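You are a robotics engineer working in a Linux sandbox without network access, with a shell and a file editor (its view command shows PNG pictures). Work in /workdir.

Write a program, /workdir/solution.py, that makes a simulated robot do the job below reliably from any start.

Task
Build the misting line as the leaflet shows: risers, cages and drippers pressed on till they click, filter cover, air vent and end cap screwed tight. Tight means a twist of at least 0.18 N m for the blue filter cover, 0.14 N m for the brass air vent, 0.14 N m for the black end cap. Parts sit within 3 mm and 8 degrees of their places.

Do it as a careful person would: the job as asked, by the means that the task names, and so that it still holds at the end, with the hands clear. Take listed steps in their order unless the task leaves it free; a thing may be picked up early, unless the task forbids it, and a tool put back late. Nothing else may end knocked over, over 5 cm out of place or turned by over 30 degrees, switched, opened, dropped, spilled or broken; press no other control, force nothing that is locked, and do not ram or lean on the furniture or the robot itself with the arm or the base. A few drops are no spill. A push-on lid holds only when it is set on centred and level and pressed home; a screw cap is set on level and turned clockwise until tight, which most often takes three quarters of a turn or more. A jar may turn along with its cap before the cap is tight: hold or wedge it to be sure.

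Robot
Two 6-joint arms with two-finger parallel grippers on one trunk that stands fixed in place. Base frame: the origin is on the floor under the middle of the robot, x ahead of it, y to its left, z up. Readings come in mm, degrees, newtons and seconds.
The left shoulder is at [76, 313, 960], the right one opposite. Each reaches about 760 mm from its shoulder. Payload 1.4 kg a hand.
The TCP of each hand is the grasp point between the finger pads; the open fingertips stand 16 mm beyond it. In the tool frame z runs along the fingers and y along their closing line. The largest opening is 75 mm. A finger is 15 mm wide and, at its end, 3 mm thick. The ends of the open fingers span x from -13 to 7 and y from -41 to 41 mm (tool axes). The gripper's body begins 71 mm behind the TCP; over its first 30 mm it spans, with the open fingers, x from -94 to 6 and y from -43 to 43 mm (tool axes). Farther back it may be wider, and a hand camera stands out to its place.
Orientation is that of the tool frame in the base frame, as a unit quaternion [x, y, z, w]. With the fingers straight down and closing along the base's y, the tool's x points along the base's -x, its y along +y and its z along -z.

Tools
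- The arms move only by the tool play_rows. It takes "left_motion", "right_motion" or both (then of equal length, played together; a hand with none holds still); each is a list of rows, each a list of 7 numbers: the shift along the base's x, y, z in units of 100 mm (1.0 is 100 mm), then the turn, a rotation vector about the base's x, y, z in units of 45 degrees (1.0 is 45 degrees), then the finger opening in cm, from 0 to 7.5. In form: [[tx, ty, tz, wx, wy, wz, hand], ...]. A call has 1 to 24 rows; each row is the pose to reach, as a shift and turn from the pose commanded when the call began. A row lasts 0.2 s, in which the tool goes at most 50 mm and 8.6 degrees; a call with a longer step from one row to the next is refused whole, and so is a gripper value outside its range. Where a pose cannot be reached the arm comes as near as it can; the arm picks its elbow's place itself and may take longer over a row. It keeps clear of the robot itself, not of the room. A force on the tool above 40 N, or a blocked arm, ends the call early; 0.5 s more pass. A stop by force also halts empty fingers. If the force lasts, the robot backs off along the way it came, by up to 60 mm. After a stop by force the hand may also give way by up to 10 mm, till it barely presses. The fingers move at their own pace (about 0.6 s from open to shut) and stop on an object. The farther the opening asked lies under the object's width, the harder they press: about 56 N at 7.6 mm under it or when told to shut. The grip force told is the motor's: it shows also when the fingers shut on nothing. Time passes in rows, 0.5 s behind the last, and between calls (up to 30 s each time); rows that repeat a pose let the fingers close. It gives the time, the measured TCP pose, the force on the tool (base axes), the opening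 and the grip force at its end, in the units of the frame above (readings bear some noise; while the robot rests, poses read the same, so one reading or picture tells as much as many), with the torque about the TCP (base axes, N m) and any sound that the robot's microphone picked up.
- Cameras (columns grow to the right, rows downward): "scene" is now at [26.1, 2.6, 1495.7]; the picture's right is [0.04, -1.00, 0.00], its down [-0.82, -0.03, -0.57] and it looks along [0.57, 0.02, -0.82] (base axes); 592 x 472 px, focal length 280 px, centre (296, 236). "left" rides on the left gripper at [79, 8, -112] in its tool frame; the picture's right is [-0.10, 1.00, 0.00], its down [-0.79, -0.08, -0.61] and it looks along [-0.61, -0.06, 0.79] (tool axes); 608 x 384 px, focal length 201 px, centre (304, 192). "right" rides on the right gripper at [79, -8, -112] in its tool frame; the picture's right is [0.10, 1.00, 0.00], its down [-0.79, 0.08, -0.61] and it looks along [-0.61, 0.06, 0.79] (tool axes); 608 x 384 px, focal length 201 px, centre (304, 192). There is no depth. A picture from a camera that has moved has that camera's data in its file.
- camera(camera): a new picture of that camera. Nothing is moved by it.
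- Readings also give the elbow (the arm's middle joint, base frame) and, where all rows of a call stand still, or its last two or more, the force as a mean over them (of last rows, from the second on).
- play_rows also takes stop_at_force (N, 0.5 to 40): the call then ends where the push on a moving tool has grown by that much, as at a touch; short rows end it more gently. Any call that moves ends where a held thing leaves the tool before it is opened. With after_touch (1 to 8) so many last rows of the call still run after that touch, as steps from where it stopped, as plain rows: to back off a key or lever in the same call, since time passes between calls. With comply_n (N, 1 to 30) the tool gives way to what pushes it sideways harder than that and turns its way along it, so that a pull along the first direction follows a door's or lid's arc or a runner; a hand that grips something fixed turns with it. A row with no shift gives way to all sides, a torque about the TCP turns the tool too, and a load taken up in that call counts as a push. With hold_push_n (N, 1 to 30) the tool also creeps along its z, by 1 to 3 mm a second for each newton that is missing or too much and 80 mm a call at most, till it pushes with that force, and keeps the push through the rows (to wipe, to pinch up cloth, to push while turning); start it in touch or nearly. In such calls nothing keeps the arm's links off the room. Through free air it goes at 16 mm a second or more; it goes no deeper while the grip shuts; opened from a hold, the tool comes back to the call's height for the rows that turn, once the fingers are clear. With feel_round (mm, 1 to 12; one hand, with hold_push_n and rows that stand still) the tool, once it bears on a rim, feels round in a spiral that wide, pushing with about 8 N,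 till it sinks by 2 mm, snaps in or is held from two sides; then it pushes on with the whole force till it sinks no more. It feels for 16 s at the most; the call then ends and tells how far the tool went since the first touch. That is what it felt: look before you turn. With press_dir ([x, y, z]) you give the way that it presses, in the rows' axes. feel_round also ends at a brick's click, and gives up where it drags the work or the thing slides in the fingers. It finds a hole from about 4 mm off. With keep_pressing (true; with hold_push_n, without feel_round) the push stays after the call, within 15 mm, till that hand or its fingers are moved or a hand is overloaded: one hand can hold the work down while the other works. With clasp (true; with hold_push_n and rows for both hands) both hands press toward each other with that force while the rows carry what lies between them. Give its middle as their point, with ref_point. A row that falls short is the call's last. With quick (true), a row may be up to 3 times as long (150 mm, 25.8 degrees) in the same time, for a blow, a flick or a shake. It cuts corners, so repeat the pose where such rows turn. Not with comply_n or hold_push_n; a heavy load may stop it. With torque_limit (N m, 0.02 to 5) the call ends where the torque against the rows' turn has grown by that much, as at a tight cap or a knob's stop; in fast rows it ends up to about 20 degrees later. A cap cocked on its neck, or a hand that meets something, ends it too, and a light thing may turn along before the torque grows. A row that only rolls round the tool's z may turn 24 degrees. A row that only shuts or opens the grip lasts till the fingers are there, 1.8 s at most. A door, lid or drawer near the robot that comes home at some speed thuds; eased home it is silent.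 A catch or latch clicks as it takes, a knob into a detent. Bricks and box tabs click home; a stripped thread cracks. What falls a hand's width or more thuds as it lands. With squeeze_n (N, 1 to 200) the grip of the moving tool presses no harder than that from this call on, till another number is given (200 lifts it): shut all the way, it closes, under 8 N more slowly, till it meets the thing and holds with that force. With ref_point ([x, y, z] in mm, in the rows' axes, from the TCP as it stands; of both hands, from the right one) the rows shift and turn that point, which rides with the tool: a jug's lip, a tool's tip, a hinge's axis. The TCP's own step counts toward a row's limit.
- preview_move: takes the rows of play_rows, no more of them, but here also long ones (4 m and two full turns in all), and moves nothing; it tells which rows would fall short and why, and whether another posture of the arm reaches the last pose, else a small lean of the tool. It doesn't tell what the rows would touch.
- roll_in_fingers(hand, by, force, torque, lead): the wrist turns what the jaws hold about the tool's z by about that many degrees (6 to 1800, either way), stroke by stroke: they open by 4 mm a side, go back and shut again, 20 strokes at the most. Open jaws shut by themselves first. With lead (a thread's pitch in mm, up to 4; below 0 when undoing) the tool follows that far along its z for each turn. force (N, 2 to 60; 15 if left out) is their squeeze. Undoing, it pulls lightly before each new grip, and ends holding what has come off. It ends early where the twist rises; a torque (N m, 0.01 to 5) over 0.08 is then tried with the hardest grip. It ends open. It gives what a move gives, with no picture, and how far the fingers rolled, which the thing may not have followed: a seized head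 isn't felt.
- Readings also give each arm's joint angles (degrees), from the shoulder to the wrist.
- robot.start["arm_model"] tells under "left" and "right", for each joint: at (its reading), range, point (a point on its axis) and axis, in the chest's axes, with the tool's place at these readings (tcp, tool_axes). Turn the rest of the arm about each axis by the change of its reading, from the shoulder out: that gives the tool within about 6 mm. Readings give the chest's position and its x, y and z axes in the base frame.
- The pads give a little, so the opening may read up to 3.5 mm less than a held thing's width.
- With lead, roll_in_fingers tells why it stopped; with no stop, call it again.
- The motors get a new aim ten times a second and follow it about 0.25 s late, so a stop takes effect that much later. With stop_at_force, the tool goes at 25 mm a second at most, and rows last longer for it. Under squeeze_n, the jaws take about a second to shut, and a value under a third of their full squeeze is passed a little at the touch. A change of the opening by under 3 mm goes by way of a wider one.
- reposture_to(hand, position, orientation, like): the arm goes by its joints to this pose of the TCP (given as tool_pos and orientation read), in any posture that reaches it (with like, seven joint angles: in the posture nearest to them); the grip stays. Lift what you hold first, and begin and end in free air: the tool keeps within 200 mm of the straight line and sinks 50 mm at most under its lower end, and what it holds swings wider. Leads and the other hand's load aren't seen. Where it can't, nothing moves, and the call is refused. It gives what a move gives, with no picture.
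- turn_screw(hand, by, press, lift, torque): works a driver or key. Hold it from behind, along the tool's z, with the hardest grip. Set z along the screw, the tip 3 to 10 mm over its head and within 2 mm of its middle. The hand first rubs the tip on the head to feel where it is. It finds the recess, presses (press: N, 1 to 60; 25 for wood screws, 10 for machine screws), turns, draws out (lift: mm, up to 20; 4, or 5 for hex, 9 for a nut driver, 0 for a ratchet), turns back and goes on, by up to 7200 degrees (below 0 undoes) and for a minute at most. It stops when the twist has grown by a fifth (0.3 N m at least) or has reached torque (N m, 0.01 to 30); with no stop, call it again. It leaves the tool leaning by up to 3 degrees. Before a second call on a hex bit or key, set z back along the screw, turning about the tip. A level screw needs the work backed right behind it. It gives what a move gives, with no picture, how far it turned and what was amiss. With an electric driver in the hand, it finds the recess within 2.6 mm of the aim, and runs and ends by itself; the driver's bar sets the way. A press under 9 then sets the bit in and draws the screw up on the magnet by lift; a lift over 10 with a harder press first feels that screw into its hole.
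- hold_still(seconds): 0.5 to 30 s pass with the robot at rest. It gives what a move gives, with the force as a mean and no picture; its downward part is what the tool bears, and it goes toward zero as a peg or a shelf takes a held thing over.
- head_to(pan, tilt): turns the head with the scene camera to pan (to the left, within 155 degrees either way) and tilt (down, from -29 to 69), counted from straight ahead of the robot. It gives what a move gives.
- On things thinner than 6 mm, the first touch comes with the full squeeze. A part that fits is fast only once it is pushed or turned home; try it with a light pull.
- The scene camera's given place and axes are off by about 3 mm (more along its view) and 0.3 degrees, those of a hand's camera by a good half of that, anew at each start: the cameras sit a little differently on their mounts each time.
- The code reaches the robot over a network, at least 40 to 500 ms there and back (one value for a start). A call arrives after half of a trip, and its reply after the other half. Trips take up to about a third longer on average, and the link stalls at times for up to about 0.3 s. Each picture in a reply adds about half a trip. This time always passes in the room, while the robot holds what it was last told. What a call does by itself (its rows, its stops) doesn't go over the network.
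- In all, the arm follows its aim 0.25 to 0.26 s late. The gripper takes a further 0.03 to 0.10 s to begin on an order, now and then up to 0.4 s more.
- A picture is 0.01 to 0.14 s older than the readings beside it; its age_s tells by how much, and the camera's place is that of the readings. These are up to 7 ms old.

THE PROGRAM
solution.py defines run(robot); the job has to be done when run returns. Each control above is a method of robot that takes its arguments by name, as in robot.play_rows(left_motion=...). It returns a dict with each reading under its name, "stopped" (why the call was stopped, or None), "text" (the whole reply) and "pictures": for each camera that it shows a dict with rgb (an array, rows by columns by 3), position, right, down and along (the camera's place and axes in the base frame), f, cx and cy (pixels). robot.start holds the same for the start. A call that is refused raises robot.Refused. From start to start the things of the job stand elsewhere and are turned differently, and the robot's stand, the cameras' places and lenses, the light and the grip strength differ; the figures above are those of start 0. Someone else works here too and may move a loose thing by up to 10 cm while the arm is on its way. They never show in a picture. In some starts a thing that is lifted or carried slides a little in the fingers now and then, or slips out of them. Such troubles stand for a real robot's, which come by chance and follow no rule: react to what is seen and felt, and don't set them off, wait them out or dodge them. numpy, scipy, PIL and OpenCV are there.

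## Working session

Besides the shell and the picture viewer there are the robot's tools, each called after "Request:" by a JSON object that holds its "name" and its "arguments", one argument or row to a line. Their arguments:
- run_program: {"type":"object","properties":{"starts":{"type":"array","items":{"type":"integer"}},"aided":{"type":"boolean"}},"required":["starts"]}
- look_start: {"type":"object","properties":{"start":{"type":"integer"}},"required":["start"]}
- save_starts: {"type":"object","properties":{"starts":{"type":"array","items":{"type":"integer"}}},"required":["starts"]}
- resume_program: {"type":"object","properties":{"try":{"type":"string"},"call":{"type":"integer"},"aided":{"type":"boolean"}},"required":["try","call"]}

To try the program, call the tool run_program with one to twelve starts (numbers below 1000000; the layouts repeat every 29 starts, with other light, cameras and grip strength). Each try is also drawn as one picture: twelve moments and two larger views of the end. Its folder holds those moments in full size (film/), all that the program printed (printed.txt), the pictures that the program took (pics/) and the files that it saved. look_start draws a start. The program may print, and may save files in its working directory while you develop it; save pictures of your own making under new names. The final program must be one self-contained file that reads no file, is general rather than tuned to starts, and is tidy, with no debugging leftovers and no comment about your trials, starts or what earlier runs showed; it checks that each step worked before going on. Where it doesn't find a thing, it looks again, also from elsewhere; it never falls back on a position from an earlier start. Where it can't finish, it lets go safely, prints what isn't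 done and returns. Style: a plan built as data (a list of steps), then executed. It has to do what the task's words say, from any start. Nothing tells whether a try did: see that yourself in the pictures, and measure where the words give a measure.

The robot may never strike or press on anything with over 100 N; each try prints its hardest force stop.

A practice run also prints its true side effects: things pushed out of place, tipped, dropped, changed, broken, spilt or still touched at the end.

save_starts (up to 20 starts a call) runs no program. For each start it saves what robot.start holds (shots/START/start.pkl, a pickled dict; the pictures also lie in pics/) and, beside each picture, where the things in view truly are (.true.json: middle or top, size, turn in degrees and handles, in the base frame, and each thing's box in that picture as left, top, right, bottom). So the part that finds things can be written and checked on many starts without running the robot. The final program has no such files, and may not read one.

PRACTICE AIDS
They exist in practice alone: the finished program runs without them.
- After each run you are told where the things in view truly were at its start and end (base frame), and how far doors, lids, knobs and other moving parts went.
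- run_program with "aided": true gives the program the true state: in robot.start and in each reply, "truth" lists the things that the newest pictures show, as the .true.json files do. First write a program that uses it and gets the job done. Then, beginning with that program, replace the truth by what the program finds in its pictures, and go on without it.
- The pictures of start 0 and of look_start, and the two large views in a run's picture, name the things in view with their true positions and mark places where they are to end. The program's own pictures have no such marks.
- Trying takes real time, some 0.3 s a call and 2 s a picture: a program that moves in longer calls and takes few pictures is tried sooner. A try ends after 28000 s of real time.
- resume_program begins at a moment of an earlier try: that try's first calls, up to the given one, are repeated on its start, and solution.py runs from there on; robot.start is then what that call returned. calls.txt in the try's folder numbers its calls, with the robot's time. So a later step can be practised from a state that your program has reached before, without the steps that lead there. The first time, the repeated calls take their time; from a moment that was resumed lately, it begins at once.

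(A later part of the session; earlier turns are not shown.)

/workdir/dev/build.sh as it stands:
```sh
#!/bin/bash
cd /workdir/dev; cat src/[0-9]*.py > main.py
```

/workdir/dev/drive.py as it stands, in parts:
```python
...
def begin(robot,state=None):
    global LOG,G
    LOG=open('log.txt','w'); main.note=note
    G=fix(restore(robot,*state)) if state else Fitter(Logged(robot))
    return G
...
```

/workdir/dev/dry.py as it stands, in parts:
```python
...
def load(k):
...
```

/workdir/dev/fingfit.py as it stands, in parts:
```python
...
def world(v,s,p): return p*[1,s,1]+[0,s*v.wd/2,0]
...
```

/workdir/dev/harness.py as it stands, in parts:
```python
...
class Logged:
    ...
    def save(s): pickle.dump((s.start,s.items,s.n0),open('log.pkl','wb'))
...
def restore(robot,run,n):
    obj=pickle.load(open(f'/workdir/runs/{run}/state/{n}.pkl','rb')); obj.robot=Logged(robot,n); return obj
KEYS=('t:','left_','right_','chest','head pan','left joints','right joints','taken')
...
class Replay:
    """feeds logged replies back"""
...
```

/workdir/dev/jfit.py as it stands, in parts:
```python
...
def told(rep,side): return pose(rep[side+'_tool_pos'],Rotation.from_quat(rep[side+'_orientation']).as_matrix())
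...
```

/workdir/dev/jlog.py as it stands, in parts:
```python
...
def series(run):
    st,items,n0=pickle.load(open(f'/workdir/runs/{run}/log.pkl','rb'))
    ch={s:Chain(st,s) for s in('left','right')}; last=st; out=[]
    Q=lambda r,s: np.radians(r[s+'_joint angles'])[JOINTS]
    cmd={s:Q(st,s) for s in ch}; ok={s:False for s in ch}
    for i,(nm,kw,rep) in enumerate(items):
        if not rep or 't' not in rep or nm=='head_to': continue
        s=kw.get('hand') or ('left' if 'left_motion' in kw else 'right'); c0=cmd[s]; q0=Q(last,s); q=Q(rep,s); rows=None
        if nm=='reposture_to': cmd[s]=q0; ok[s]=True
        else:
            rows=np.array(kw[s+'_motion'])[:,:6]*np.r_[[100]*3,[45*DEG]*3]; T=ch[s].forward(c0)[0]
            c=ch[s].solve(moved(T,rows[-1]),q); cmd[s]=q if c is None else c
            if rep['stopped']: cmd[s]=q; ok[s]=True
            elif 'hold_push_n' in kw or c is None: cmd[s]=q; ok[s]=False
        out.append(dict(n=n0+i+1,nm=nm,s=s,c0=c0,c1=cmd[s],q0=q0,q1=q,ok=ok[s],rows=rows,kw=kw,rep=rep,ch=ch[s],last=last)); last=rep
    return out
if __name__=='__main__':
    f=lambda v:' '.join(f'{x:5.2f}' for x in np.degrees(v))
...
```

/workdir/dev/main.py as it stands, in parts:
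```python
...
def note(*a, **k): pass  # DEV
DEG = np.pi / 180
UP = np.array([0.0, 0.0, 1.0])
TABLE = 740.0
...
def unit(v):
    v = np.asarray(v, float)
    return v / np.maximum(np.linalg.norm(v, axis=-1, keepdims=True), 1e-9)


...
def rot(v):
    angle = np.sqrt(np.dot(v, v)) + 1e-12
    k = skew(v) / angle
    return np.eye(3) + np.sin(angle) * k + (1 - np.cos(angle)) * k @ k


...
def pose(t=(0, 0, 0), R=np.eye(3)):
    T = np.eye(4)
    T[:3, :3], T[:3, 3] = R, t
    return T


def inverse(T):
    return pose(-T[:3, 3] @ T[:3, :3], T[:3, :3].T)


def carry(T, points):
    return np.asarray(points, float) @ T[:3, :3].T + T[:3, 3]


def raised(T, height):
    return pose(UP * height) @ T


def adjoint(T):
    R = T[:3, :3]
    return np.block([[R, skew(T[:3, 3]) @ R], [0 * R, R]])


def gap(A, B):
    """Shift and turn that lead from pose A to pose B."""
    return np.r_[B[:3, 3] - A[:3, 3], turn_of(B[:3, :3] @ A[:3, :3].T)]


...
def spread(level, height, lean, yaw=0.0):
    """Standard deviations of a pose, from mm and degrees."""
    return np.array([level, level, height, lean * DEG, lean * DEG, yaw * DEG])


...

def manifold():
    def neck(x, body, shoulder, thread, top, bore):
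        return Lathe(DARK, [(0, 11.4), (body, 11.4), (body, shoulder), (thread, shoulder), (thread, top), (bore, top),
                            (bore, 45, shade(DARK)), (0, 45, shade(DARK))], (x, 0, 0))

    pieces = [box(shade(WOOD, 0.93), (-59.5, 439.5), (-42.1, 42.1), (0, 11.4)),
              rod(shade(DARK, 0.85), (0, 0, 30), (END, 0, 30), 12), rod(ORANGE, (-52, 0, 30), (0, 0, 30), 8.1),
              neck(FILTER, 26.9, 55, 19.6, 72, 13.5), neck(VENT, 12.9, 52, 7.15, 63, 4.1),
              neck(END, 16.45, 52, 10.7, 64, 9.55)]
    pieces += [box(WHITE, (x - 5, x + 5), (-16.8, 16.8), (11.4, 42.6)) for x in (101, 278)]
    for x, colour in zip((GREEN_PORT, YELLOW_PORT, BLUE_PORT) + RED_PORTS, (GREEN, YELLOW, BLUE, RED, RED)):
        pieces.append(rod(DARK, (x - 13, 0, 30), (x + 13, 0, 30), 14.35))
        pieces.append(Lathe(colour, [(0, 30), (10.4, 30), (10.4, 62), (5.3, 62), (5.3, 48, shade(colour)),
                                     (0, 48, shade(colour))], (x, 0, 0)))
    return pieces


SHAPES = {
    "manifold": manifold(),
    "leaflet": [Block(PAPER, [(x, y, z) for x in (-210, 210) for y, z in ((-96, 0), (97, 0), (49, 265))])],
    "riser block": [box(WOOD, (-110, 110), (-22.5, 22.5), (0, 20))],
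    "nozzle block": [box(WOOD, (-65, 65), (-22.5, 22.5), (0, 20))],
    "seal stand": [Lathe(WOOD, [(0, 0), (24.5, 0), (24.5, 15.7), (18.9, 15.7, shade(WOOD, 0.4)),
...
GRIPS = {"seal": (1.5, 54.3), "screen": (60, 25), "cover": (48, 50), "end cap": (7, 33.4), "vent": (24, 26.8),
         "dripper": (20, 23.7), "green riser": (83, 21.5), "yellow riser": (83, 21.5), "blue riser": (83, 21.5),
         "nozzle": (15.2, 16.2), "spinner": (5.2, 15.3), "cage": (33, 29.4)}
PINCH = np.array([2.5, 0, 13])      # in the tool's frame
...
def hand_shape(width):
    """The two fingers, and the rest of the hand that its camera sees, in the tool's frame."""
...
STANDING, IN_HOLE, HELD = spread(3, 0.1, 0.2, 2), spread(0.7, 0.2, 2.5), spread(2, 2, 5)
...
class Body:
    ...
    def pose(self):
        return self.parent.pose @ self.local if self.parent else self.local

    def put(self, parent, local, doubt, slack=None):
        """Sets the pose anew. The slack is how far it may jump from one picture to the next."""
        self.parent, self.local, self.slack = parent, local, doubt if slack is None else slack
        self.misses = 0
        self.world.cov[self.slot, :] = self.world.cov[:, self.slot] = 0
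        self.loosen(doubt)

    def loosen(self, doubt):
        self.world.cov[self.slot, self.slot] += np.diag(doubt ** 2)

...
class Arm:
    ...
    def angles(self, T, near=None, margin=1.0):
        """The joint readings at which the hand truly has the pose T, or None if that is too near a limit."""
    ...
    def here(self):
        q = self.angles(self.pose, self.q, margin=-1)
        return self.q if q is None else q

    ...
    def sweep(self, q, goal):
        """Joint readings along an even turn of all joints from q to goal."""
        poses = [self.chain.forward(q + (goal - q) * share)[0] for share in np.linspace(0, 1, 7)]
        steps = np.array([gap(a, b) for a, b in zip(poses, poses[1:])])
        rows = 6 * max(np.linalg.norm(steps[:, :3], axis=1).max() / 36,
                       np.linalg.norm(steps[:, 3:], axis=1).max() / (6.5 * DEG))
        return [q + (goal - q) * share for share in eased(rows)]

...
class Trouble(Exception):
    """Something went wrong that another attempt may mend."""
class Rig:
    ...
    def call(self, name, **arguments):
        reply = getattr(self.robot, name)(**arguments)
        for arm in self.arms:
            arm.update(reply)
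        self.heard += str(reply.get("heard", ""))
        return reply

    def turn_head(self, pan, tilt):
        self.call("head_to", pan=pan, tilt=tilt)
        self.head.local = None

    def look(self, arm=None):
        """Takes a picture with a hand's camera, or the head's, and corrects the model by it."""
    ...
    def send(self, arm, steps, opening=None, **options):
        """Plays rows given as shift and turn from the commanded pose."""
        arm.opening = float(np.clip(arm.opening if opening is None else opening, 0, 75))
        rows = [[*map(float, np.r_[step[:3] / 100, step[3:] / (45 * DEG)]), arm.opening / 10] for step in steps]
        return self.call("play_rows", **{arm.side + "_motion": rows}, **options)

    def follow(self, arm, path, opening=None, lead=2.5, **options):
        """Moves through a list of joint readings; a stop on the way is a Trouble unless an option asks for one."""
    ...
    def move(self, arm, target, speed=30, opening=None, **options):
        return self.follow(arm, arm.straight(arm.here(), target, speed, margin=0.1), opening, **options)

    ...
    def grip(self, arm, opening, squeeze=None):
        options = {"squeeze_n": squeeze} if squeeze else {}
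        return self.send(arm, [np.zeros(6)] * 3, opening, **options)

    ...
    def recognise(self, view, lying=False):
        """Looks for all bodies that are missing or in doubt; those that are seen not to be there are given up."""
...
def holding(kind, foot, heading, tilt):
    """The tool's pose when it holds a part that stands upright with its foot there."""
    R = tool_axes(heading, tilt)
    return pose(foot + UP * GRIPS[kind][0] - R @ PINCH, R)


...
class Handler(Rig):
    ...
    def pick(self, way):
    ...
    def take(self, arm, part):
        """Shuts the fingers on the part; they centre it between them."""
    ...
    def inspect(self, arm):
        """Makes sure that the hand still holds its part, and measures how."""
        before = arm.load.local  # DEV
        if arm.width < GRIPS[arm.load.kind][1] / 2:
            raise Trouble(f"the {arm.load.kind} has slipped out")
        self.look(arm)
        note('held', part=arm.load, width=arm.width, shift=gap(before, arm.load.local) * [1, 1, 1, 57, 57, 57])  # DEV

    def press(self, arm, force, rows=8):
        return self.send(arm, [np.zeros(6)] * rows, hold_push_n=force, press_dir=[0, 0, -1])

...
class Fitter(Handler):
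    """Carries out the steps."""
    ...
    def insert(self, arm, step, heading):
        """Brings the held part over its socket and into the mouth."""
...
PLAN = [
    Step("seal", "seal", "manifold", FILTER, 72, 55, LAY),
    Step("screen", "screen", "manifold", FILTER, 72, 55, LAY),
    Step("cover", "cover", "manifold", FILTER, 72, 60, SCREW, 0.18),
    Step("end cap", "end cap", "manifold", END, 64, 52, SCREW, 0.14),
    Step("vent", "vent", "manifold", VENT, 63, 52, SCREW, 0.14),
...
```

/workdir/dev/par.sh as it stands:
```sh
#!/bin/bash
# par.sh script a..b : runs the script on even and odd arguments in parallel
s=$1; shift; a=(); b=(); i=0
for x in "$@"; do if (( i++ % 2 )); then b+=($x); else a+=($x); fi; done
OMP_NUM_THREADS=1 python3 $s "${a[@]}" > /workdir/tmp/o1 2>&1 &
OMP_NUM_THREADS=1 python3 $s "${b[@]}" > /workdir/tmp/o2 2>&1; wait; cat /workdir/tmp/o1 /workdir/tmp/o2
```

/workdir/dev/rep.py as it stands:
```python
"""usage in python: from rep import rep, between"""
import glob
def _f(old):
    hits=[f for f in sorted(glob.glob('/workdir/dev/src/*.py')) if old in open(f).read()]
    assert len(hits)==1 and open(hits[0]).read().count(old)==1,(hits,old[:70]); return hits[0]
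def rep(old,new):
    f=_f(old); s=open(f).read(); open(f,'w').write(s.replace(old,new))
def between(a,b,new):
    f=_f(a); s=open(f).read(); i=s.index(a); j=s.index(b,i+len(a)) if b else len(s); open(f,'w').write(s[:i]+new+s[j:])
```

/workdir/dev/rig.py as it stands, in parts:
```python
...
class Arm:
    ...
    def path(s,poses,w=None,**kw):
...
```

```bash
cd /workdir; cat > solution.py <<'E'
import sys; sys.path.insert(0,'/workdir/dev')
from drive import *
def run(robot):
    g=begin(robot); a=g.arms[1]; r=g.robot; log=open('exp.txt','w')
    try:
        T=holding('dripper',np.array([625,-100,860.]),20*DEG,35*DEG); g.follow(a,a.sweep(a.here(),a.angles(T))); g.move(a,raised(a.pose,-20),8)
        F=rot(UP*20*DEG); z3=np.zeros(3); print(np.degrees(a.q),file=log)
        def series(tag,fn,steps):
            p0=a.told[:3,3].copy(); c=np.zeros(3); out=[]
            for s in steps:
                c=c+s; fn(F@s,p0+F@c); out.append(np.r_[c,(a.told[:3,3]-p0)@F,a.q[1:4]/DEG])
            o=np.array(out); print(tag,file=log)
            for nm,i in(('cr',0),('cl',1),('cz',2),('r',3),('l',4),('z',5),('sh',6),('el',7)):
                if i>2 or o[:,i].any(): print(f'  {nm:3}',' '.join(f'{x-(o[0,i] if i>5 else 0):5.1f}' for x in o[:,i]),file=log,flush=True)
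        def stairs(ax,d,n=10): return [np.eye(3)[ax]*d]*n+[np.eye(3)[ax]*-d]*n
        plain=lambda s,p: g.send(a,[np.r_[s,z3]]*2)
        series('radial',plain,stairs(0,.3)); series('lateral',plain,stairs(1,.3)); series('vertical',plain,stairs(2,-.8))
        hop=lambda s,p: g.send(a,[np.r_[s+UP*h,z3] for h in(12,20,12,6,0,0)])
        hop(z3,0); series('hop radial',hop,stairs(0,.3,7)); series('hop lateral',hop,stairs(1,.3,5))
        soft=lambda s,p: g.send(a,[np.r_[s+UP*h,z3] for h in(12,20,14,8,4,1.5,.4,0)])
        soft(z3,0); series('soft radial',soft,stairs(0,.3,7))
        quat=Rotation.from_matrix(a.told[:3,:3]).as_quat().tolist()
        rp=lambda s,p: g.call('reposture_to',hand='right',position=p.tolist(),orientation=quat,like=np.insert(a.q/DEG,2,0).tolist())
        series('reposture radial',rp,stairs(0,.3)); series('reposture lateral',rp,stairs(1,.3,7))
    except Exception: traceback.print_exc(file=sys.stdout)
    r.save()
E
```

```text
(no output)
```

Request:
{"name": "run_program", "arguments": {
  "starts": [0]
}}

```text
start 0: the program ran to its end; ended at 174 s after 136 calls; force stops 0; side effects: none; picture: runs/022_start0/film.png
truly, at the start (base frame, mm): orange nozzle middle [513.0, -68.0, 768.0], turned -105.0 degrees; white spinner middle [406.0, 112.0, 745.0], turned -91.0 degrees; orange nozzle middle [502.0, -110.0, 768.0], turned -105.0 degrees; white spinner middle [388.0, 33.0, 745.0], turned -104.0 degrees; orange nozzle middle [491.0, -151.0, 768.0], turned -105.0 degrees; white spinner middle [430.0, 24.0, 745.0], turned -83.0 degrees; filter screen middle [544.0, 381.0, 775.0], turned -108.0 degrees; rubber seal middle [475.0, 265.0, 758.0], turned -81.0 degrees; green riser middle [495.0, 96.0, 790.0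], turned -98.0 degrees; grey cage middle [418.0, -250.0, 761.0], turned -77.0 degrees; yellow riser middle [508.0, 186.0, 790.0], turned -98.0 degrees; grey cage middle [585.0, -282.0, 761.0], turned -56.0 degrees; blue riser middle [502.0, 141.0, 790.0], turned -98.0 degrees; grey cage middle [664.0, -252.0, 761.0], turned -77.0 degrees; red dripper middle [489.0, 52.0, 764.0], turned -98.0 degrees; red dripper middle [482.0, 7.0, 764.0], turned -98.0 degrees
truly, at the end (base frame, mm): orange nozzle middle [513.0, -68.0, 768.0], turned -105.0 degrees; white spinner middle [406.0, 112.0, 745.0], turned -91.0 degrees; orange nozzle middle [502.0, -110.0, 768.0], turned -105.0 degrees; white spinner middle [388.0, 33.0, 745.0], turned -104.0 degrees; orange nozzle middle [491.0, -151.0, 768.0], turned -105.0 degrees; white spinner middle [430.0, 24.0, 745.0], turned -83.0 degrees; filter screen middle [544.0, 381.0, 775.0], turned -108.0 degrees; rubber seal middle [475.0, 265.0, 758.0], turned -81.0 degrees; green riser middle [495.0, 96.0, 790.0], turned -98.0 degrees; grey cage middle [418.0, -250.0, 761.0], turned -77.0 degrees; yellow riser middle [508.0, 186.0, 790.0], turned -98.0 degrees; grey cage middle [585.0, -282.0, 761.0], turned -56.0 degrees; blue riser middle [502.0, 141.0, 790.0], turned -98.0 degrees; grey cage middle [664.0, -252.0, 761.0], turned -77.0 degrees; red dripper middle [489.0, 52.0, 764.0], turned -98.0 degrees; red dripper middle [482.0, 7.0, 764.0], turned -98.0 degrees
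```

```bash
cd /workdir; cat runs/022_start0/exp.txt
```

```text
[19.5 57.4 49.8 38.  90.2 -0.3]
radial
  cr    0.3   0.6   0.9   1.2   1.5   1.8   2.1   2.4   2.7   3.0   2.7   2.4   2.1   1.8   1.5   1.2   0.9   0.6   0.3  -0.0
  r     0.2   0.2   0.3   1.4   1.4   1.4   3.2   3.0   3.0   4.1   4.1   3.8   3.9   3.4   3.2   3.2   1.5   0.7   0.7  -0.6
  l     0.2  -0.4  -0.4  -0.1  -0.5  -0.5  -0.2  -0.7  -0.7  -1.2  -0.7  -0.3  -0.7   1.3  -0.5  -0.6  -0.6  -0.9  -0.9  -0.5
  z     0.9   1.0   1.1   3.0   3.0   3.0   6.2   5.1   5.2   6.1   5.6   6.3   6.3   3.3   3.7   3.7   0.3  -0.8  -0.8  -1.3
  sh    0.0   0.0   0.0   0.0   0.0   0.0   0.1   0.1   0.1   0.3   0.4   0.4   0.4   0.5   0.5   0.5   0.5   0.3   0.3   0.0
  el    0.0   0.0   0.0  -0.3  -0.3  -0.3  -0.9  -0.9  -0.9  -1.4  -1.5  -1.6  -1.6  -1.3  -1.3  -1.3  -0.6  -0.1  -0.1   0.5
lateral
  cl    0.3   0.6   0.9   1.2   1.5   1.8   2.1   2.4   2.7   3.0   2.7   2.4   2.1   1.8   1.5   1.2   0.9   0.6   0.3  -0.0
  r     0.0   0.0   0.0  -0.2  -0.2  -0.2  -0.2  -0.2  -0.2   0.1   0.1   1.2   1.2   1.2   1.2   1.1   1.1   1.1   1.1   0.9
  l     0.3   0.3   0.3   0.9   0.9   0.9   1.2   1.2   1.5   1.7   1.8   1.7   1.7   1.2   1.2   0.6   0.6   0.6   0.6  -0.0
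  z     0.2   0.2   0.2  -0.1  -0.1   0.0   0.0   0.0   0.1   0.2   0.3   2.8   2.9   2.9   2.9   2.7   2.9   2.9   2.9   2.9
  sh    0.0   0.0   0.0   0.0   0.0   0.0   0.0   0.0   0.0   0.0   0.0  -0.1  -0.1  -0.1  -0.1   0.0  -0.1  -0.1  -0.1  -0.1
  el    0.0   0.0   0.0   0.0   0.0   0.0   0.0   0.0   0.0   0.0   0.0  -0.3  -0.3  -0.4  -0.4  -0.4  -0.4  -0.4  -0.4  -0.3
vertical
  cz   -0.8  -1.6  -2.4  -3.2  -4.0  -4.8  -5.6  -6.4  -7.2  -8.0  -7.2  -6.4  -5.6  -4.8  -4.0  -3.2  -2.4  -1.6  -0.8  -0.0
  r    -0.5  -0.4  -1.0  -0.9  -0.8  -0.4  -0.4   0.1   0.6   0.6   0.6   0.4   0.5   0.4   0.3  -0.5  -0.5  -0.4  -0.3  -0.4
  l     0.2   0.1   0.5   0.1  -0.2  -0.2  -0.2  -0.8  -0.5  -0.5  -0.5  -0.5  -0.2  -0.0  -0.0  -0.0  -0.0   0.0   0.0   0.9
  z    -1.4  -1.5  -4.3  -4.2  -4.5  -4.3  -4.3  -4.1  -3.9  -4.0  -4.0  -4.0  -3.8  -3.8  -3.8  -3.9  -3.9  -2.7  -2.6  -2.8
  sh    0.0   0.0   0.0   0.0   0.0   0.0   0.0   0.0   0.0   0.0   0.0   0.0   0.0   0.0   0.0   0.0   0.0  -0.1  -0.1   0.0
  el    0.0   0.1   0.7   0.7   0.7   0.7   0.7   0.7   0.7   0.7   0.7   0.8   0.7   0.7   0.8   0.7   0.7   0.5   0.5   0.4
hop radial
  cr    0.3   0.6   0.9   1.2   1.5   1.8   2.1   1.8   1.5   1.2   0.9   0.6   0.3  -0.0
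  r     0.7   1.6   0.8   1.1   2.8   0.6   1.5   1.6   0.9   0.6   0.8   0.4  -0.6  -0.7
  l     0.5  -0.5   0.2  -0.3   0.7  -0.1  -0.1   0.7  -0.1  -0.3   0.4  -0.7   0.4   0.4
  z     2.0   4.1   0.2  -0.7   2.2  -2.2  -1.4   1.2  -0.5  -0.4  -0.2  -0.1  -2.3  -0.6
  sh    0.0  -0.1   0.1   0.6   0.6   0.6   0.6   0.4   0.4   0.2   0.2   0.1   0.0  -0.3
  el    0.0  -0.3   0.1  -0.6  -1.2  -0.4  -0.5  -0.7  -0.3   0.0   0.1   0.1   0.8   0.9
hop lateral
  cl    0.3   0.6   0.9   1.2   1.5   1.2   0.9   0.6   0.3  -0.0
  r     1.3   0.6   0.3   0.9  -0.1   0.3  -1.3   0.5   2.3   1.1
  l    -0.7  -0.5   0.8   0.7   0.5   0.3  -0.1   0.5   0.2  -0.3
  z     1.5   0.4   0.9   0.5   1.3  -0.1  -2.7   0.9   3.6   3.2
  sh    0.0   0.1   0.0   0.0  -0.1  -0.1  -0.1  -0.1  -0.1  -0.2
  el    0.0   0.2   0.1   0.3   0.1   0.5   1.1   0.4  -0.2   0.0
soft radial
  cr    0.3   0.6   0.9   1.2   1.5   1.8   2.1   1.8   1.5   1.2   0.9   0.6   0.3  -0.0
  r     1.6   1.2   1.7   4.6   3.3   2.7   4.8   1.8   4.2   4.4   3.2   2.1   2.3   3.4
  l     0.6  -1.1  -0.3   0.0   0.4   0.1  -0.4   0.3   0.1  -0.3   0.0   0.2   0.2  -0.8
  z     4.3   1.2   2.8   6.3   3.6   0.1   4.6   0.3   5.1   5.1   3.9   3.5   3.2   4.2
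  sh    0.0   0.3   0.2   0.7   0.9   1.1   0.9   0.8   0.8   0.7   0.7   0.4   0.4   0.5
  el    0.0   0.0  -0.1  -1.7  -1.7  -1.3  -1.8  -0.8  -1.7  -1.5  -1.3  -0.7  -0.5  -0.9
reposture radial
  cr    0.3   0.6   0.9   1.2   1.5   1.8   2.1   2.4   2.7   3.0   2.7   2.4   2.1   1.8   1.5   1.2   0.9   0.6   0.3  -0.0
  r    -0.1   0.9   0.9   0.9   0.9   2.1   2.6   2.6   3.3   3.3   3.3   3.3   3.3   3.5   2.2   2.2   0.9   0.9  -0.0  -0.2
  l     0.1   0.1   0.1   0.1   0.1  -0.2   0.1   0.1   0.3   0.4   0.4   0.4   0.4  -0.0   0.4   0.4   0.0   0.0   0.2   0.2
  z     0.0   1.4   1.5   1.5   1.5   1.9   2.9   2.9   2.8   2.9   2.9   2.9   2.9   3.1   0.9   0.7  -2.3  -2.3  -3.0  -3.3
  sh    0.0   0.1   0.1   0.1   0.1   0.3   0.4   0.4   0.6   0.6   0.6   0.6   0.6   0.6   0.7   0.7   0.7   0.7   0.7   0.7
  el    0.0  -0.5  -0.5  -0.5  -0.5  -1.1  -1.4  -1.4  -1.7  -1.7  -1.7  -1.8  -1.8  -1.8  -1.5  -1.5  -1.0  -1.0  -0.8  -0.8
reposture lateral
  cl    0.3   0.6   0.9   1.2   1.5   1.8   2.1   1.8   1.5   1.2   0.9   0.6   0.3  -0.0
  r    -1.3  -1.3  -1.3  -1.4  -1.4  -1.6  -1.6  -1.6  -1.6  -1.6  -1.6  -1.6  -1.6  -1.6
  l     0.4   0.4   0.4   0.7   0.7  -0.7   1.0   1.0   1.0   1.0   1.0   0.3   0.3   0.3
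  z    -4.8  -4.8  -4.7  -4.6  -4.7  -5.1  -4.5  -4.5  -4.4  -4.4  -4.4  -4.5  -4.5  -4.4
  sh    0.0   0.0   0.0  -0.1  -0.1   0.0  -0.1  -0.1  -0.1  -0.1  -0.1  -0.1  -0.1  -0.1
  el    0.0   0.0   0.0   0.1   0.1   0.1   0.1   0.1   0.1   0.1   0.1   0.1   0.1   0.1
```

```bash
cd /workdir/dev; python3 ov.py 021_start1 62 278 282 | cut -c1-10; cp ../tmp/a.png ../tmp/b.png; python3 ov.py 021_start0 40 997 1006 1009 1019 | cut -c1-10; python3 -c "
from PIL import Image; import numpy as np
Image.fromarray(np.vstack([np.array(Image.open('/workdir/tmp/'+f)) for f in('b.png','a.png')])).save('/workdir/tmp/a.png')"
```

```text
278 finger
282 finger
997 finger
1006 finge
1009 finge
1019 finge
```

View /workdir/tmp/a.png

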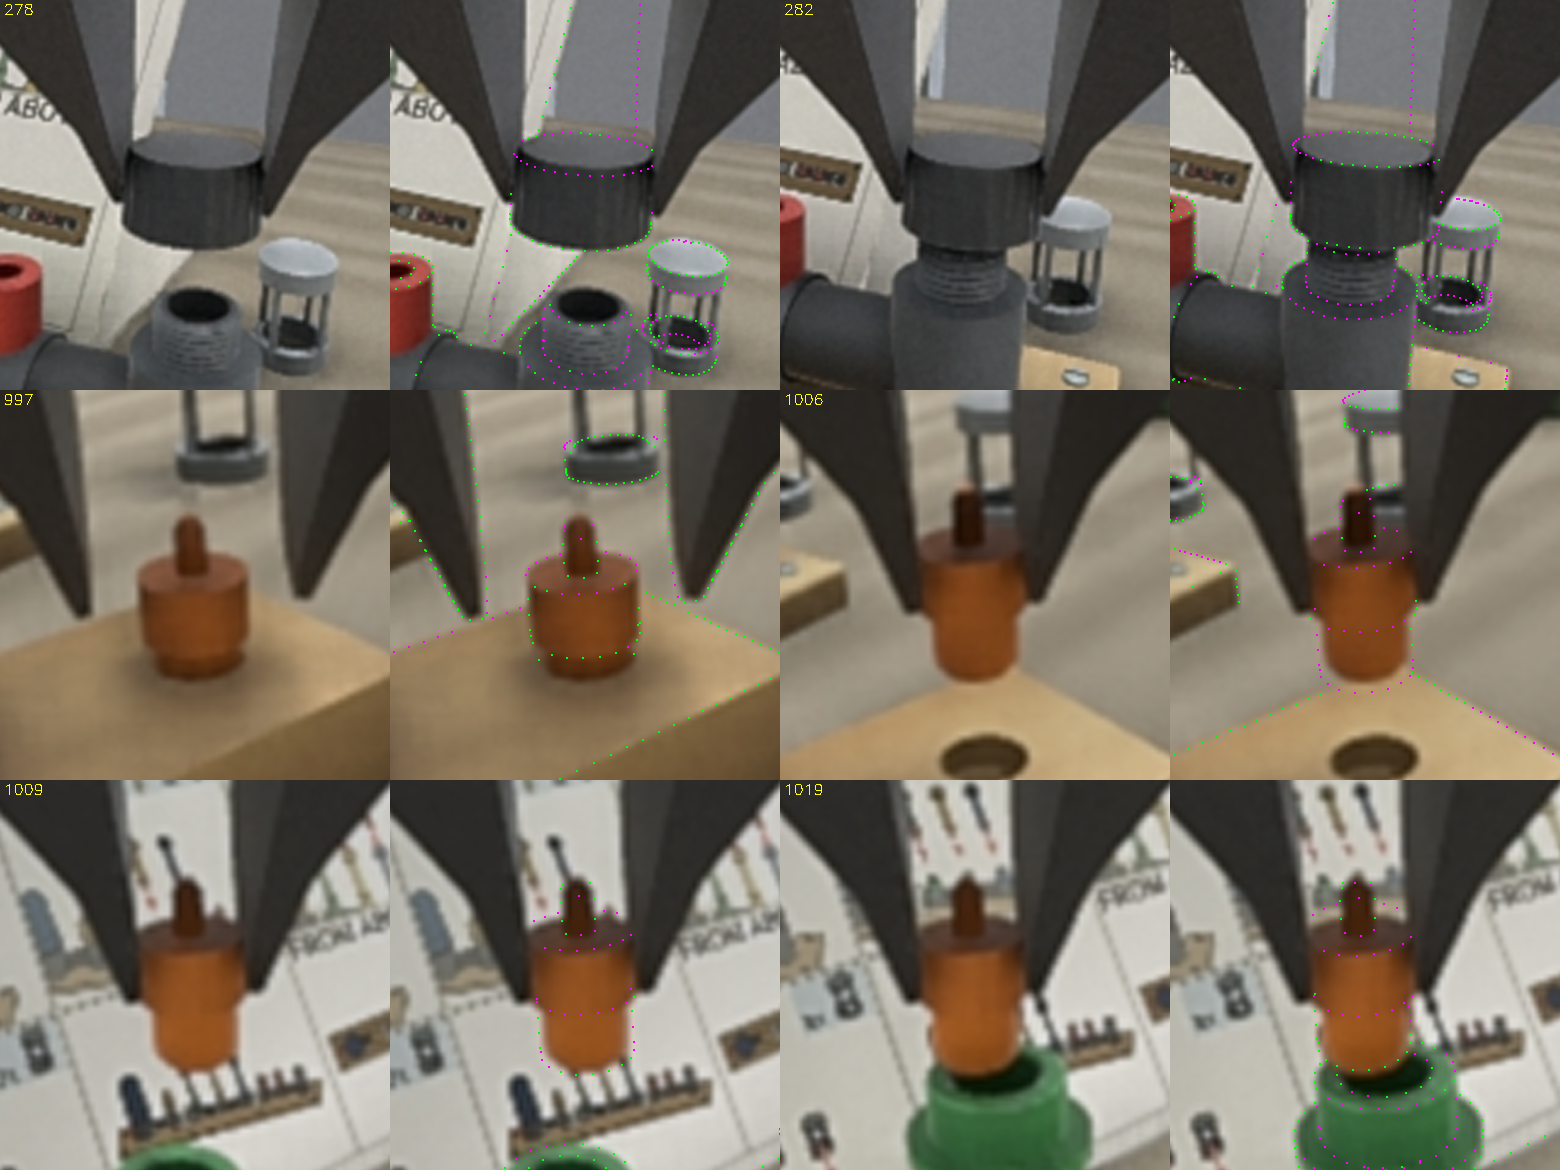

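```bash
cd /workdir/dev; python3 - <<'E'
from rep import rep, between
# covariance matrices for doubts
rep('''def spread(level, height, lean, yaw=0.0):
    """Standard deviations of a pose, from mm and degrees."""
    return np.array([level, level, height, lean * DEG, lean * DEG, yaw * DEG])
''','''def spread(level, height, lean, yaw=0.0):
    """The covariance of a pose, from deviations in mm and degrees."""
    return np.diag([level, level, height, lean * DEG, lean * DEG, yaw * DEG]) ** 2
''')
rep('np.diag(spread(0.02, 0.02, 0.02, 0.02) ** 2)','spread(0.02, 0.02, 0.02, 0.02)')
rep('self.world.cov[self.slot, self.slot] += np.diag(doubt ** 2)','self.world.cov[self.slot, self.slot] += doubt')
rep('''                fit = view.fit(whole, np.diag(doubt ** 2), self.rng, 0.85)
''','''                fit = view.fit(whole, doubt, self.rng, 0.85)
''')
rep('doubt * (3 if body.kind == "leaflet" else 1.3)','doubt * (9 if body.kind == "leaflet" else 1.7)')
rep('self.fingers.put(self, np.eye(4), np.zeros(6))','self.fingers.put(self, np.eye(4), np.zeros((6, 6)))')
rep('STANDING, IN_HOLE, HELD = spread(3, 0.1, 0.2, 2), spread(0.7, 0.2, 2.5), spread(2, 2, 5)','STANDING, IN_HOLE = spread(3, 0.1, 0.2, 2), spread(0.7, 0.2, 2.5)')
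between('''                mean, doubt, slack = H @ step''','''                gain = cov @ H.T @ gain''','''                mean, doubt = H @ step, H @ cov @ H.T
                fit = view.fit(line, doubt + np.outer(mean, mean), self.rng)
                if body.slack.any() and fit.score < 0.8:
                    jump = view.fit(line, doubt + np.outer(mean, mean) + body.slack, self.rng)
                    if jump.score > max(fit.score + 0.1, 0.55):
                        fit, doubt = jump, doubt + body.slack
                        cov[body.slot, body.slot] += body.slack
                        body.jumps += 1  # DEV
                body.score = fit.score
                if fit.score < 0.4:
                    continue
                pull, gain = fit.pull - fit.info @ mean, np.linalg.inv(np.eye(6) + fit.info @ doubt)
''')
rep('''    """A part, holder or camera whose pose, given in its parent's frame, the filter estimates."""
''','''    """A part, holder or camera whose pose, given in its parent's frame, the filter estimates."""
    jumps = 0  # DEV
''')
between('''    def take(self, arm, part):''','''    def inspect(self, arm):''','''    def take(self, arm, part):
        """Shuts the fingers on the part."""
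        local, before = inverse(arm.pose) @ part.pose, arm.opening
        self.grip(arm, 0, 200)
        note('grip', width=arm.width)  # DEV
        if abs(arm.width + 1.4 - GRIPS[part.kind][1]) > 2.4:
            self.grip(arm, before)
            part.loosen(part.slack)
            raise Trouble(f"the grip on the {part.kind} is wrong")
        if part.parent and not part.parent.fitted and part.parent is not self.world.line:
            part.parent.loosen(spread(1.5, 0, 0, 1))
        arm.hold(part, local)

''')
between('''    @staticmethod
    def gripped(arm):''','''    def pick(self, way):''','')
rep('''    def points(self, width=None):''','''    def hold(self, part, local):
        """The fingers have centred the part between them. It can still slide, and turn about the pinch."""
        def play(slide, side, roll, pitch):
            at_pinch = adjoint(pose(UP * GRIPS[part.kind][0]))
            return at_pinch @ np.diag([slide, side, slide, roll * DEG, pitch * DEG, 0]) ** 2 @ at_pinch.T

        up = unit(local[:3, 2] * [1, 0, 1])
        part.put(self, pose(local[:3, 3] * [1, 0, 1], np.c_[np.cross([0, 1, 0], up), [0, 1, 0], up]),
                 play(0.6, 0.25, 1.0, 1.5), play(2.5, 0.2, 1.0, 6))
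        self.load, part.fitted = part, False

    def points(self, width=None):''')
rep('''            part.put(arm, inverse(T) @ pose(foot), HELD)
            self.grip(arm, 0)
            if not self.gripped(arm):
''','''            arm.hold(part, inverse(T) @ pose(foot))
            self.grip(arm, 0)
            if abs(arm.width + 1.4 - GRIPS[part.kind][1]) > 3:
''')
E
./build.sh
cat > refilter.py <<'E'
"""runs the filter anew over a log (same calls), with the current code. refilter.py RUN"""
from harness import *
from main import *
import glob
def states(run): return sorted(int(os.path.basename(f)[:-4]) for f in glob.glob(f'/workdir/runs/{run}/state/*.pkl'))
def old(run,n): return pickle.load(open(f'/workdir/runs/{run}/state/{n}.pkl','rb'))
def renew(g):
    g.__class__=Fitter; g.heard=''
    for b in g.world.members:
        if isinstance(b,Body):
            if b.kind in SHAPES: b.pieces=SHAPES[b.kind]
            if b.slack is not None and np.ndim(b.slack)==1: b.slack=np.diag(b.slack**2)
    for a in g.arms:
        a.lead=np.zeros(6); a.fingers.pieces,a.rest=hand_shape(a.width)
        if a.load: a.hold(a.load,a.load.local)
    return g
def refilter(run,upto=10**9,on_look=None,say=print):
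    R=Replay(run); S=states(run)
    if R.n0==0: g=Fitter(R)
    else: g=renew(old(run,S[0])); g.robot=R; R.n=S[0]
    w=g.world; opening={a.side:0 if a.load else 75 for a in g.arms}; first=True
    while R.n-R.n0<len(R.items) and R.n<upto:
        nm,kw,rep=R.items[R.n-R.n0]
        if rep is None: R.n+=1; continue
        if nm=='camera':
            arm={'left':g.arms[0],'right':g.arms[1]}.get(kw['camera']); before=arm and arm.load and arm.load.local; j={b:b.jumps for b in w.bodies}
            v=g.look(arm)
            if R.n<=17: g.recognise(v)
            if arm and arm.load: p=arm.load; d=gap(before,p.local); say(f'{R.n} held {p.kind} {p.score or 0:.2f}',(d[:3]@before[:3,:3]).round(1),np.degrees(d[3:]@before[:3,:3])[:2].round(1),'JUMP'*(p.jumps>j[p]))
            J=[b.kind for b in w.bodies if b.jumps>j[b] and b.parent not in g.arms]
            if J and R.n>17: say(R.n,'   jumped',J)
            if on_look: on_look(g,arm,v)
        elif nm=='head_to': g.turn_head(**kw)
        else:
            side=kw.get('hand') or('left' if 'left_motion' in kw else 'right'); arm=g.arms[side=='right']; T=arm.pose
            g.call(nm,**kw); o=kw[side+'_motion'][-1][6]*10 if nm=='play_rows' else opening[side]
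            if o==0 and opening[side]>0:
                d,p=min(((np.linalg.norm(carry(b.pose,UP*GRIPS[b.kind][0])-carry(T,PINCH)),b) for b in w.bodies if b.known and b.kind in GRIPS),key=lambda x:x[0])
                if d<14 and not p.fitted and arm.width>5:
                    if p.parent and not p.parent.fitted and p.parent is not w.line: p.parent.loosen(spread(1.5,0,0,1))
                    arm.hold(p,inverse(T)@p.pose); first=True
            if arm.load and arm.width<5: p=arm.load; arm.load=None; p.parent=p.local=None
            if arm.load and ('hold_push_n' in kw and first):
                p=arm.load; first=False
                for st in PLAN:
                    if st.kind==p.kind:
                        for h in ([w.line] if st.host=='manifold' else [b for b in w.bodies if b.fitted and b.kind==next(s.kind for s in PLAN if s.name==st.host)]):
                            e=carry(inverse(h.pose),p.pose[:3,3])-[st.x,0,st.seat]
                            if np.hypot(*e[:2])<12: p.dest=(h,st)
                if hasattr(p,'dest'): h,st=p.dest; say(R.n,'   pushed',p.kind,(carry(inverse(h.pose),p.pose[:3,3])-[st.x,0,st.seat]).round(1),rep.get('heard',''))
            if o>0 and arm.load:
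                p=arm.load; arm.load=None
                if hasattr(p,'dest'): h,st=p.dest; p.put(h,pose((st.x,0,st.seat)),spread(.2,1.5,.7),spread(2,5,5)); p.fitted=True
                else: p.put(None,pose([*p.pose[:2,3],TABLE]),STANDING)
            opening[side]=o
    return g
if __name__=='__main__':
    for run in sys.argv[1:]:
        run,_,upto=run.partition(':'); sc={}
        def on(g,arm,v):
            for b in g.world.bodies:
                if b.score is not None and arm and np.linalg.norm(b.pose[:3,3]-v.pose[:3,3])<(260 if b.kind!='manifold' else 900): sc.setdefault(b.kind+'*'*(b is arm.load),[]).append(b.score)
        refilter(run,int(upto or 10**9),on); print(run,' '.join(f'{k}:{np.median(v):.2f}/{np.percentile(v,15):.2f}' for k,v in sorted(sc.items())))
E
time ./par.sh refilter.py 021_start0 021_start1:470 | cut -c1-700
```

```text
27    jumped ['screen']
33 held seal 0.68 [ 0.7 -0.2 -0.1] [-0.1  0.8] 
36 held seal 0.70 [ 0.2  0.  -0. ] [-0.  -0.1] 
40 held seal 0.64 [ 0. -0. -0.] [0. 0.] 
49    pushed seal [0.5 2.1 3.1] 
71 held screen 0.78 [ 0.  -0.3  0.2] [-0.2  0. ] 
74 held screen 0.65 [-0.1  0.   0.1] [ 0.  -0.2] 
78 held screen 0.62 [-0.1  0.   0.1] [-0.  -0.1] 
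87    pushed screen [-0.5  2.5 -0. ] 
103 held cover 0.46 [-1.2  0.  -0.9] [0.1 0.5] 
106 held cover 0.51 [0. 0. 0.] [ 0.  -0.1] 
118 held cover 0.54 [ 0. -0.  0.] [-0. -0.] 
118    jumped ['seal']
124    pushed cover [-0.3  0.2  5.4] 
232    jumped ['dripper']
237 held end cap 0.71 [-0.1  0.1  0.5] [ 0.2 -1.2] 
240 held end cap 0.64 [-0.2 -0.   0.1] [0.1 0. ] 
240    jumped ['cover']
245 held end cap 0.62 [-0.1 -0.   0.1] [ 0.  -0.1] 
254    pushed end cap [ 0.4 -0.2  6.1] 
415    jumped ['cover', 'cage', 'end cap']
420 held vent 0.63 [-0.3 -0.1 -0.3] [ 0.  -0.6] 
423 held vent 0.54 [-0.1 -0.   0.1] [-0.1 -0.2] 
423    jumped ['seal']
430 held vent 0.58 [0. 0. 0.] [ 0.  -0.1] 
438    pushed vent [ 0.3 -0.   5.6] 
613    jumped ['end cap']
627    jumped ['vent']
637 held dripper 0.58 [1.  0.2 0.6] [ 0.3 -1.8] 
637    jumped ['seal stand']
640 held dripper 0.56 [ 0.1 -0.  -0. ] [-0.1 -0.2] 
649 held dripper 0.54 [ 0.1 -0.  -0. ] [-0.  -0.2] 
658    pushed dripper [-1.1  0.9  0.1] snap
662    jumped ['blue riser', 'green riser']
672    jumped ['vent', 'cage', 'end cap']
674    jumped ['end cap']
682    jumped ['vent', 'cage']
687    jumped ['vent']
702    jumped ['cage']
717    jumped ['vent']
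721    jumped ['end cap']
732    jumped ['end cap']
747    jumped ['vent']
772    jumped ['vent']
777    jumped ['vent']
779    jumped ['cage']
783    jumped ['vent']
795 held green riser 0.61 [-0.9  0.3  0.3] [0.3 0.8] 
798 held green riser 0.57 [-0.  -0.   0.1] [-0.  -0.2] 
798    jumped ['vent', 'cage']
802 held green riser 0.58 [ 0.  -0.   0.1] [-0.  -0.1] 
802    jumped ['vent']
807    pushed green riser [ 0.4 -0.5 -1.3] snap
813    jumped ['vent']
819    jumped ['end cap']
824 held yellow riser 0.39 [0. 0. 0.] [0. 0.] 
824    jumped ['vent']
827 held yellow riser 0.46 [ 0.1 -1.7 -0. ] [-1.1 -0.4] 
830 held yellow riser 0.45 [-0.2  0.   0.1] [ 0.  -0.1] 
886 held yellow riser 0.37 [-0. -0. -0.] [-0.  0.] 
886    jumped ['vent']
938    pushed yellow riser [ 2.2  3.1 12.5] 
946    jumped ['end cap']
962 held blue riser 0.60 [-0.3 -1.6  0.2] [-1.1  0.2] 
965 held blue riser 0.58 [ 0.1  0.  -0. ] [ 0.  -0.1] 
970 held blue riser 0.59 [-0.  0. -0.] [0. 0.] 
980    pushed blue riser [-0.2 -0.5 -0.7] snap
988    jumped ['end cap']
997    jumped ['end cap', 'dripper']
1006 held nozzle 0.35 [0. 0. 0.] [0. 0.] 
1006    jumped ['end cap', 'dripper']
1009 held nozzle 0.42 [ 0.8 -0.1  0.9] [-0.2 -0.4] 
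1009    jumped ['vent']
1019 held nozzle 0.30 [ 0. -0.  0.] [ 0. -0.] 
021_start0 blue riser:0.72/0.68 blue riser*:0.59/0.58 cage:0.62/0.54 cover:0.65/0.61 cover*:0.51/0.48 dripper:0.82/0.67 dripper*:0.56/0.54 end cap:0.65/0.57 end cap*:0.64/0.62 green riser:0.73/0.63 green riser*:0.58/0.57 manifold:0.70/0.61 nozzle:0.78/0.69 nozzle block:0.56/0.30 nozzle*:0.35/0.31 riser block:0.85/0.55 screen:0.79/0.72 screen*:0.65/0.63 seal:0.75/0.57 seal stand:0.38/0.32 seal*:0.68/0.65 spinner:0.85/0.77 vent:0.60/0.55 vent*:0.58/0.55 yellow riser:0.50/0.11 yellow riser*:0.42/0.38
31 held seal 0.63 [ 0.6 -0.  -0.1] [0.6 0.7] 
34 held seal 0.68 [ 0. -0. -0.] [0.  0.1] 
43 held seal 0.61 [-0. -0.  0.] [-0.  0.] 
85    pushed seal [0.2 1.9 3.1] 
100    jumped ['seal']
104 held screen 0.75 [ 0.2 -0.6 -0.3] [-0.5  0. ] 
104    jumped ['seal']
107 held screen 0.62 [-0.1 -0.   0.1] [-0.1 -0.2] 
116 held screen 0.59 [0.1 0.1 0. ] [ 0.1 -0.1] 
124    pushed screen [ 0.5  2.2 -0.8] 
149 held cover 0.47 [ 0.5  0.4 -0.2] [ 0.4 -0.4] 
152 held cover 0.52 [-0.3 -0.   0.1] [-0.   0.2] 
159 held cover 0.47 [ 0.1 -0.  -0. ] [-0. -0.] 
159    jumped ['yellow riser']
163    pushed cover [ 0.  -0.3  5.9] 
271    jumped ['cage']
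275 held end cap 0.64 [-0.1  0.   0.4] [-0.3 -0.6] 
278 held end cap 0.56 [-0.1  0.   0.1] [ 0.2 -0.3] 
278    jumped ['seal']
282 held end cap 0.44 [0. 0. 0.] [ 0.  -0.4] 
337 held end cap 0.51 [-0.1 -0.   0. ] [-0. -0.] 
399 held end cap 0.62 [-0.1 -0.   0. ] [0.  0.1] 
459 held end cap 0.66 [-0.1  0.   0. ] [0.  0.1] 
464 held end cap 0.58 [-0.1 -0.   0. ] [-0.  0.] 
021_start1 blue riser:0.73/0.70 cage:0.55/0.46 cover:0.67/0.63 cover*:0.47/0.47 dripper:0.79/0.77 end cap:0.68/0.64 end cap*:0.58/0.51 green riser:0.69/0.69 manifold:0.61/0.55 nozzle:0.75/0.67 nozzle block:0.74/0.66 riser block:0.70/0.69 screen:0.71/0.67 screen*:0.62/0.60 seal:0.65/0.53 seal stand:0.31/0.29 seal*:0.63/0.61 spinner:0.81/0.73 vent:0.42/0.35 yellow riser:0.55/0.41
real	0m50.873s
user	1m12.594s
sys	0m0.959s
```

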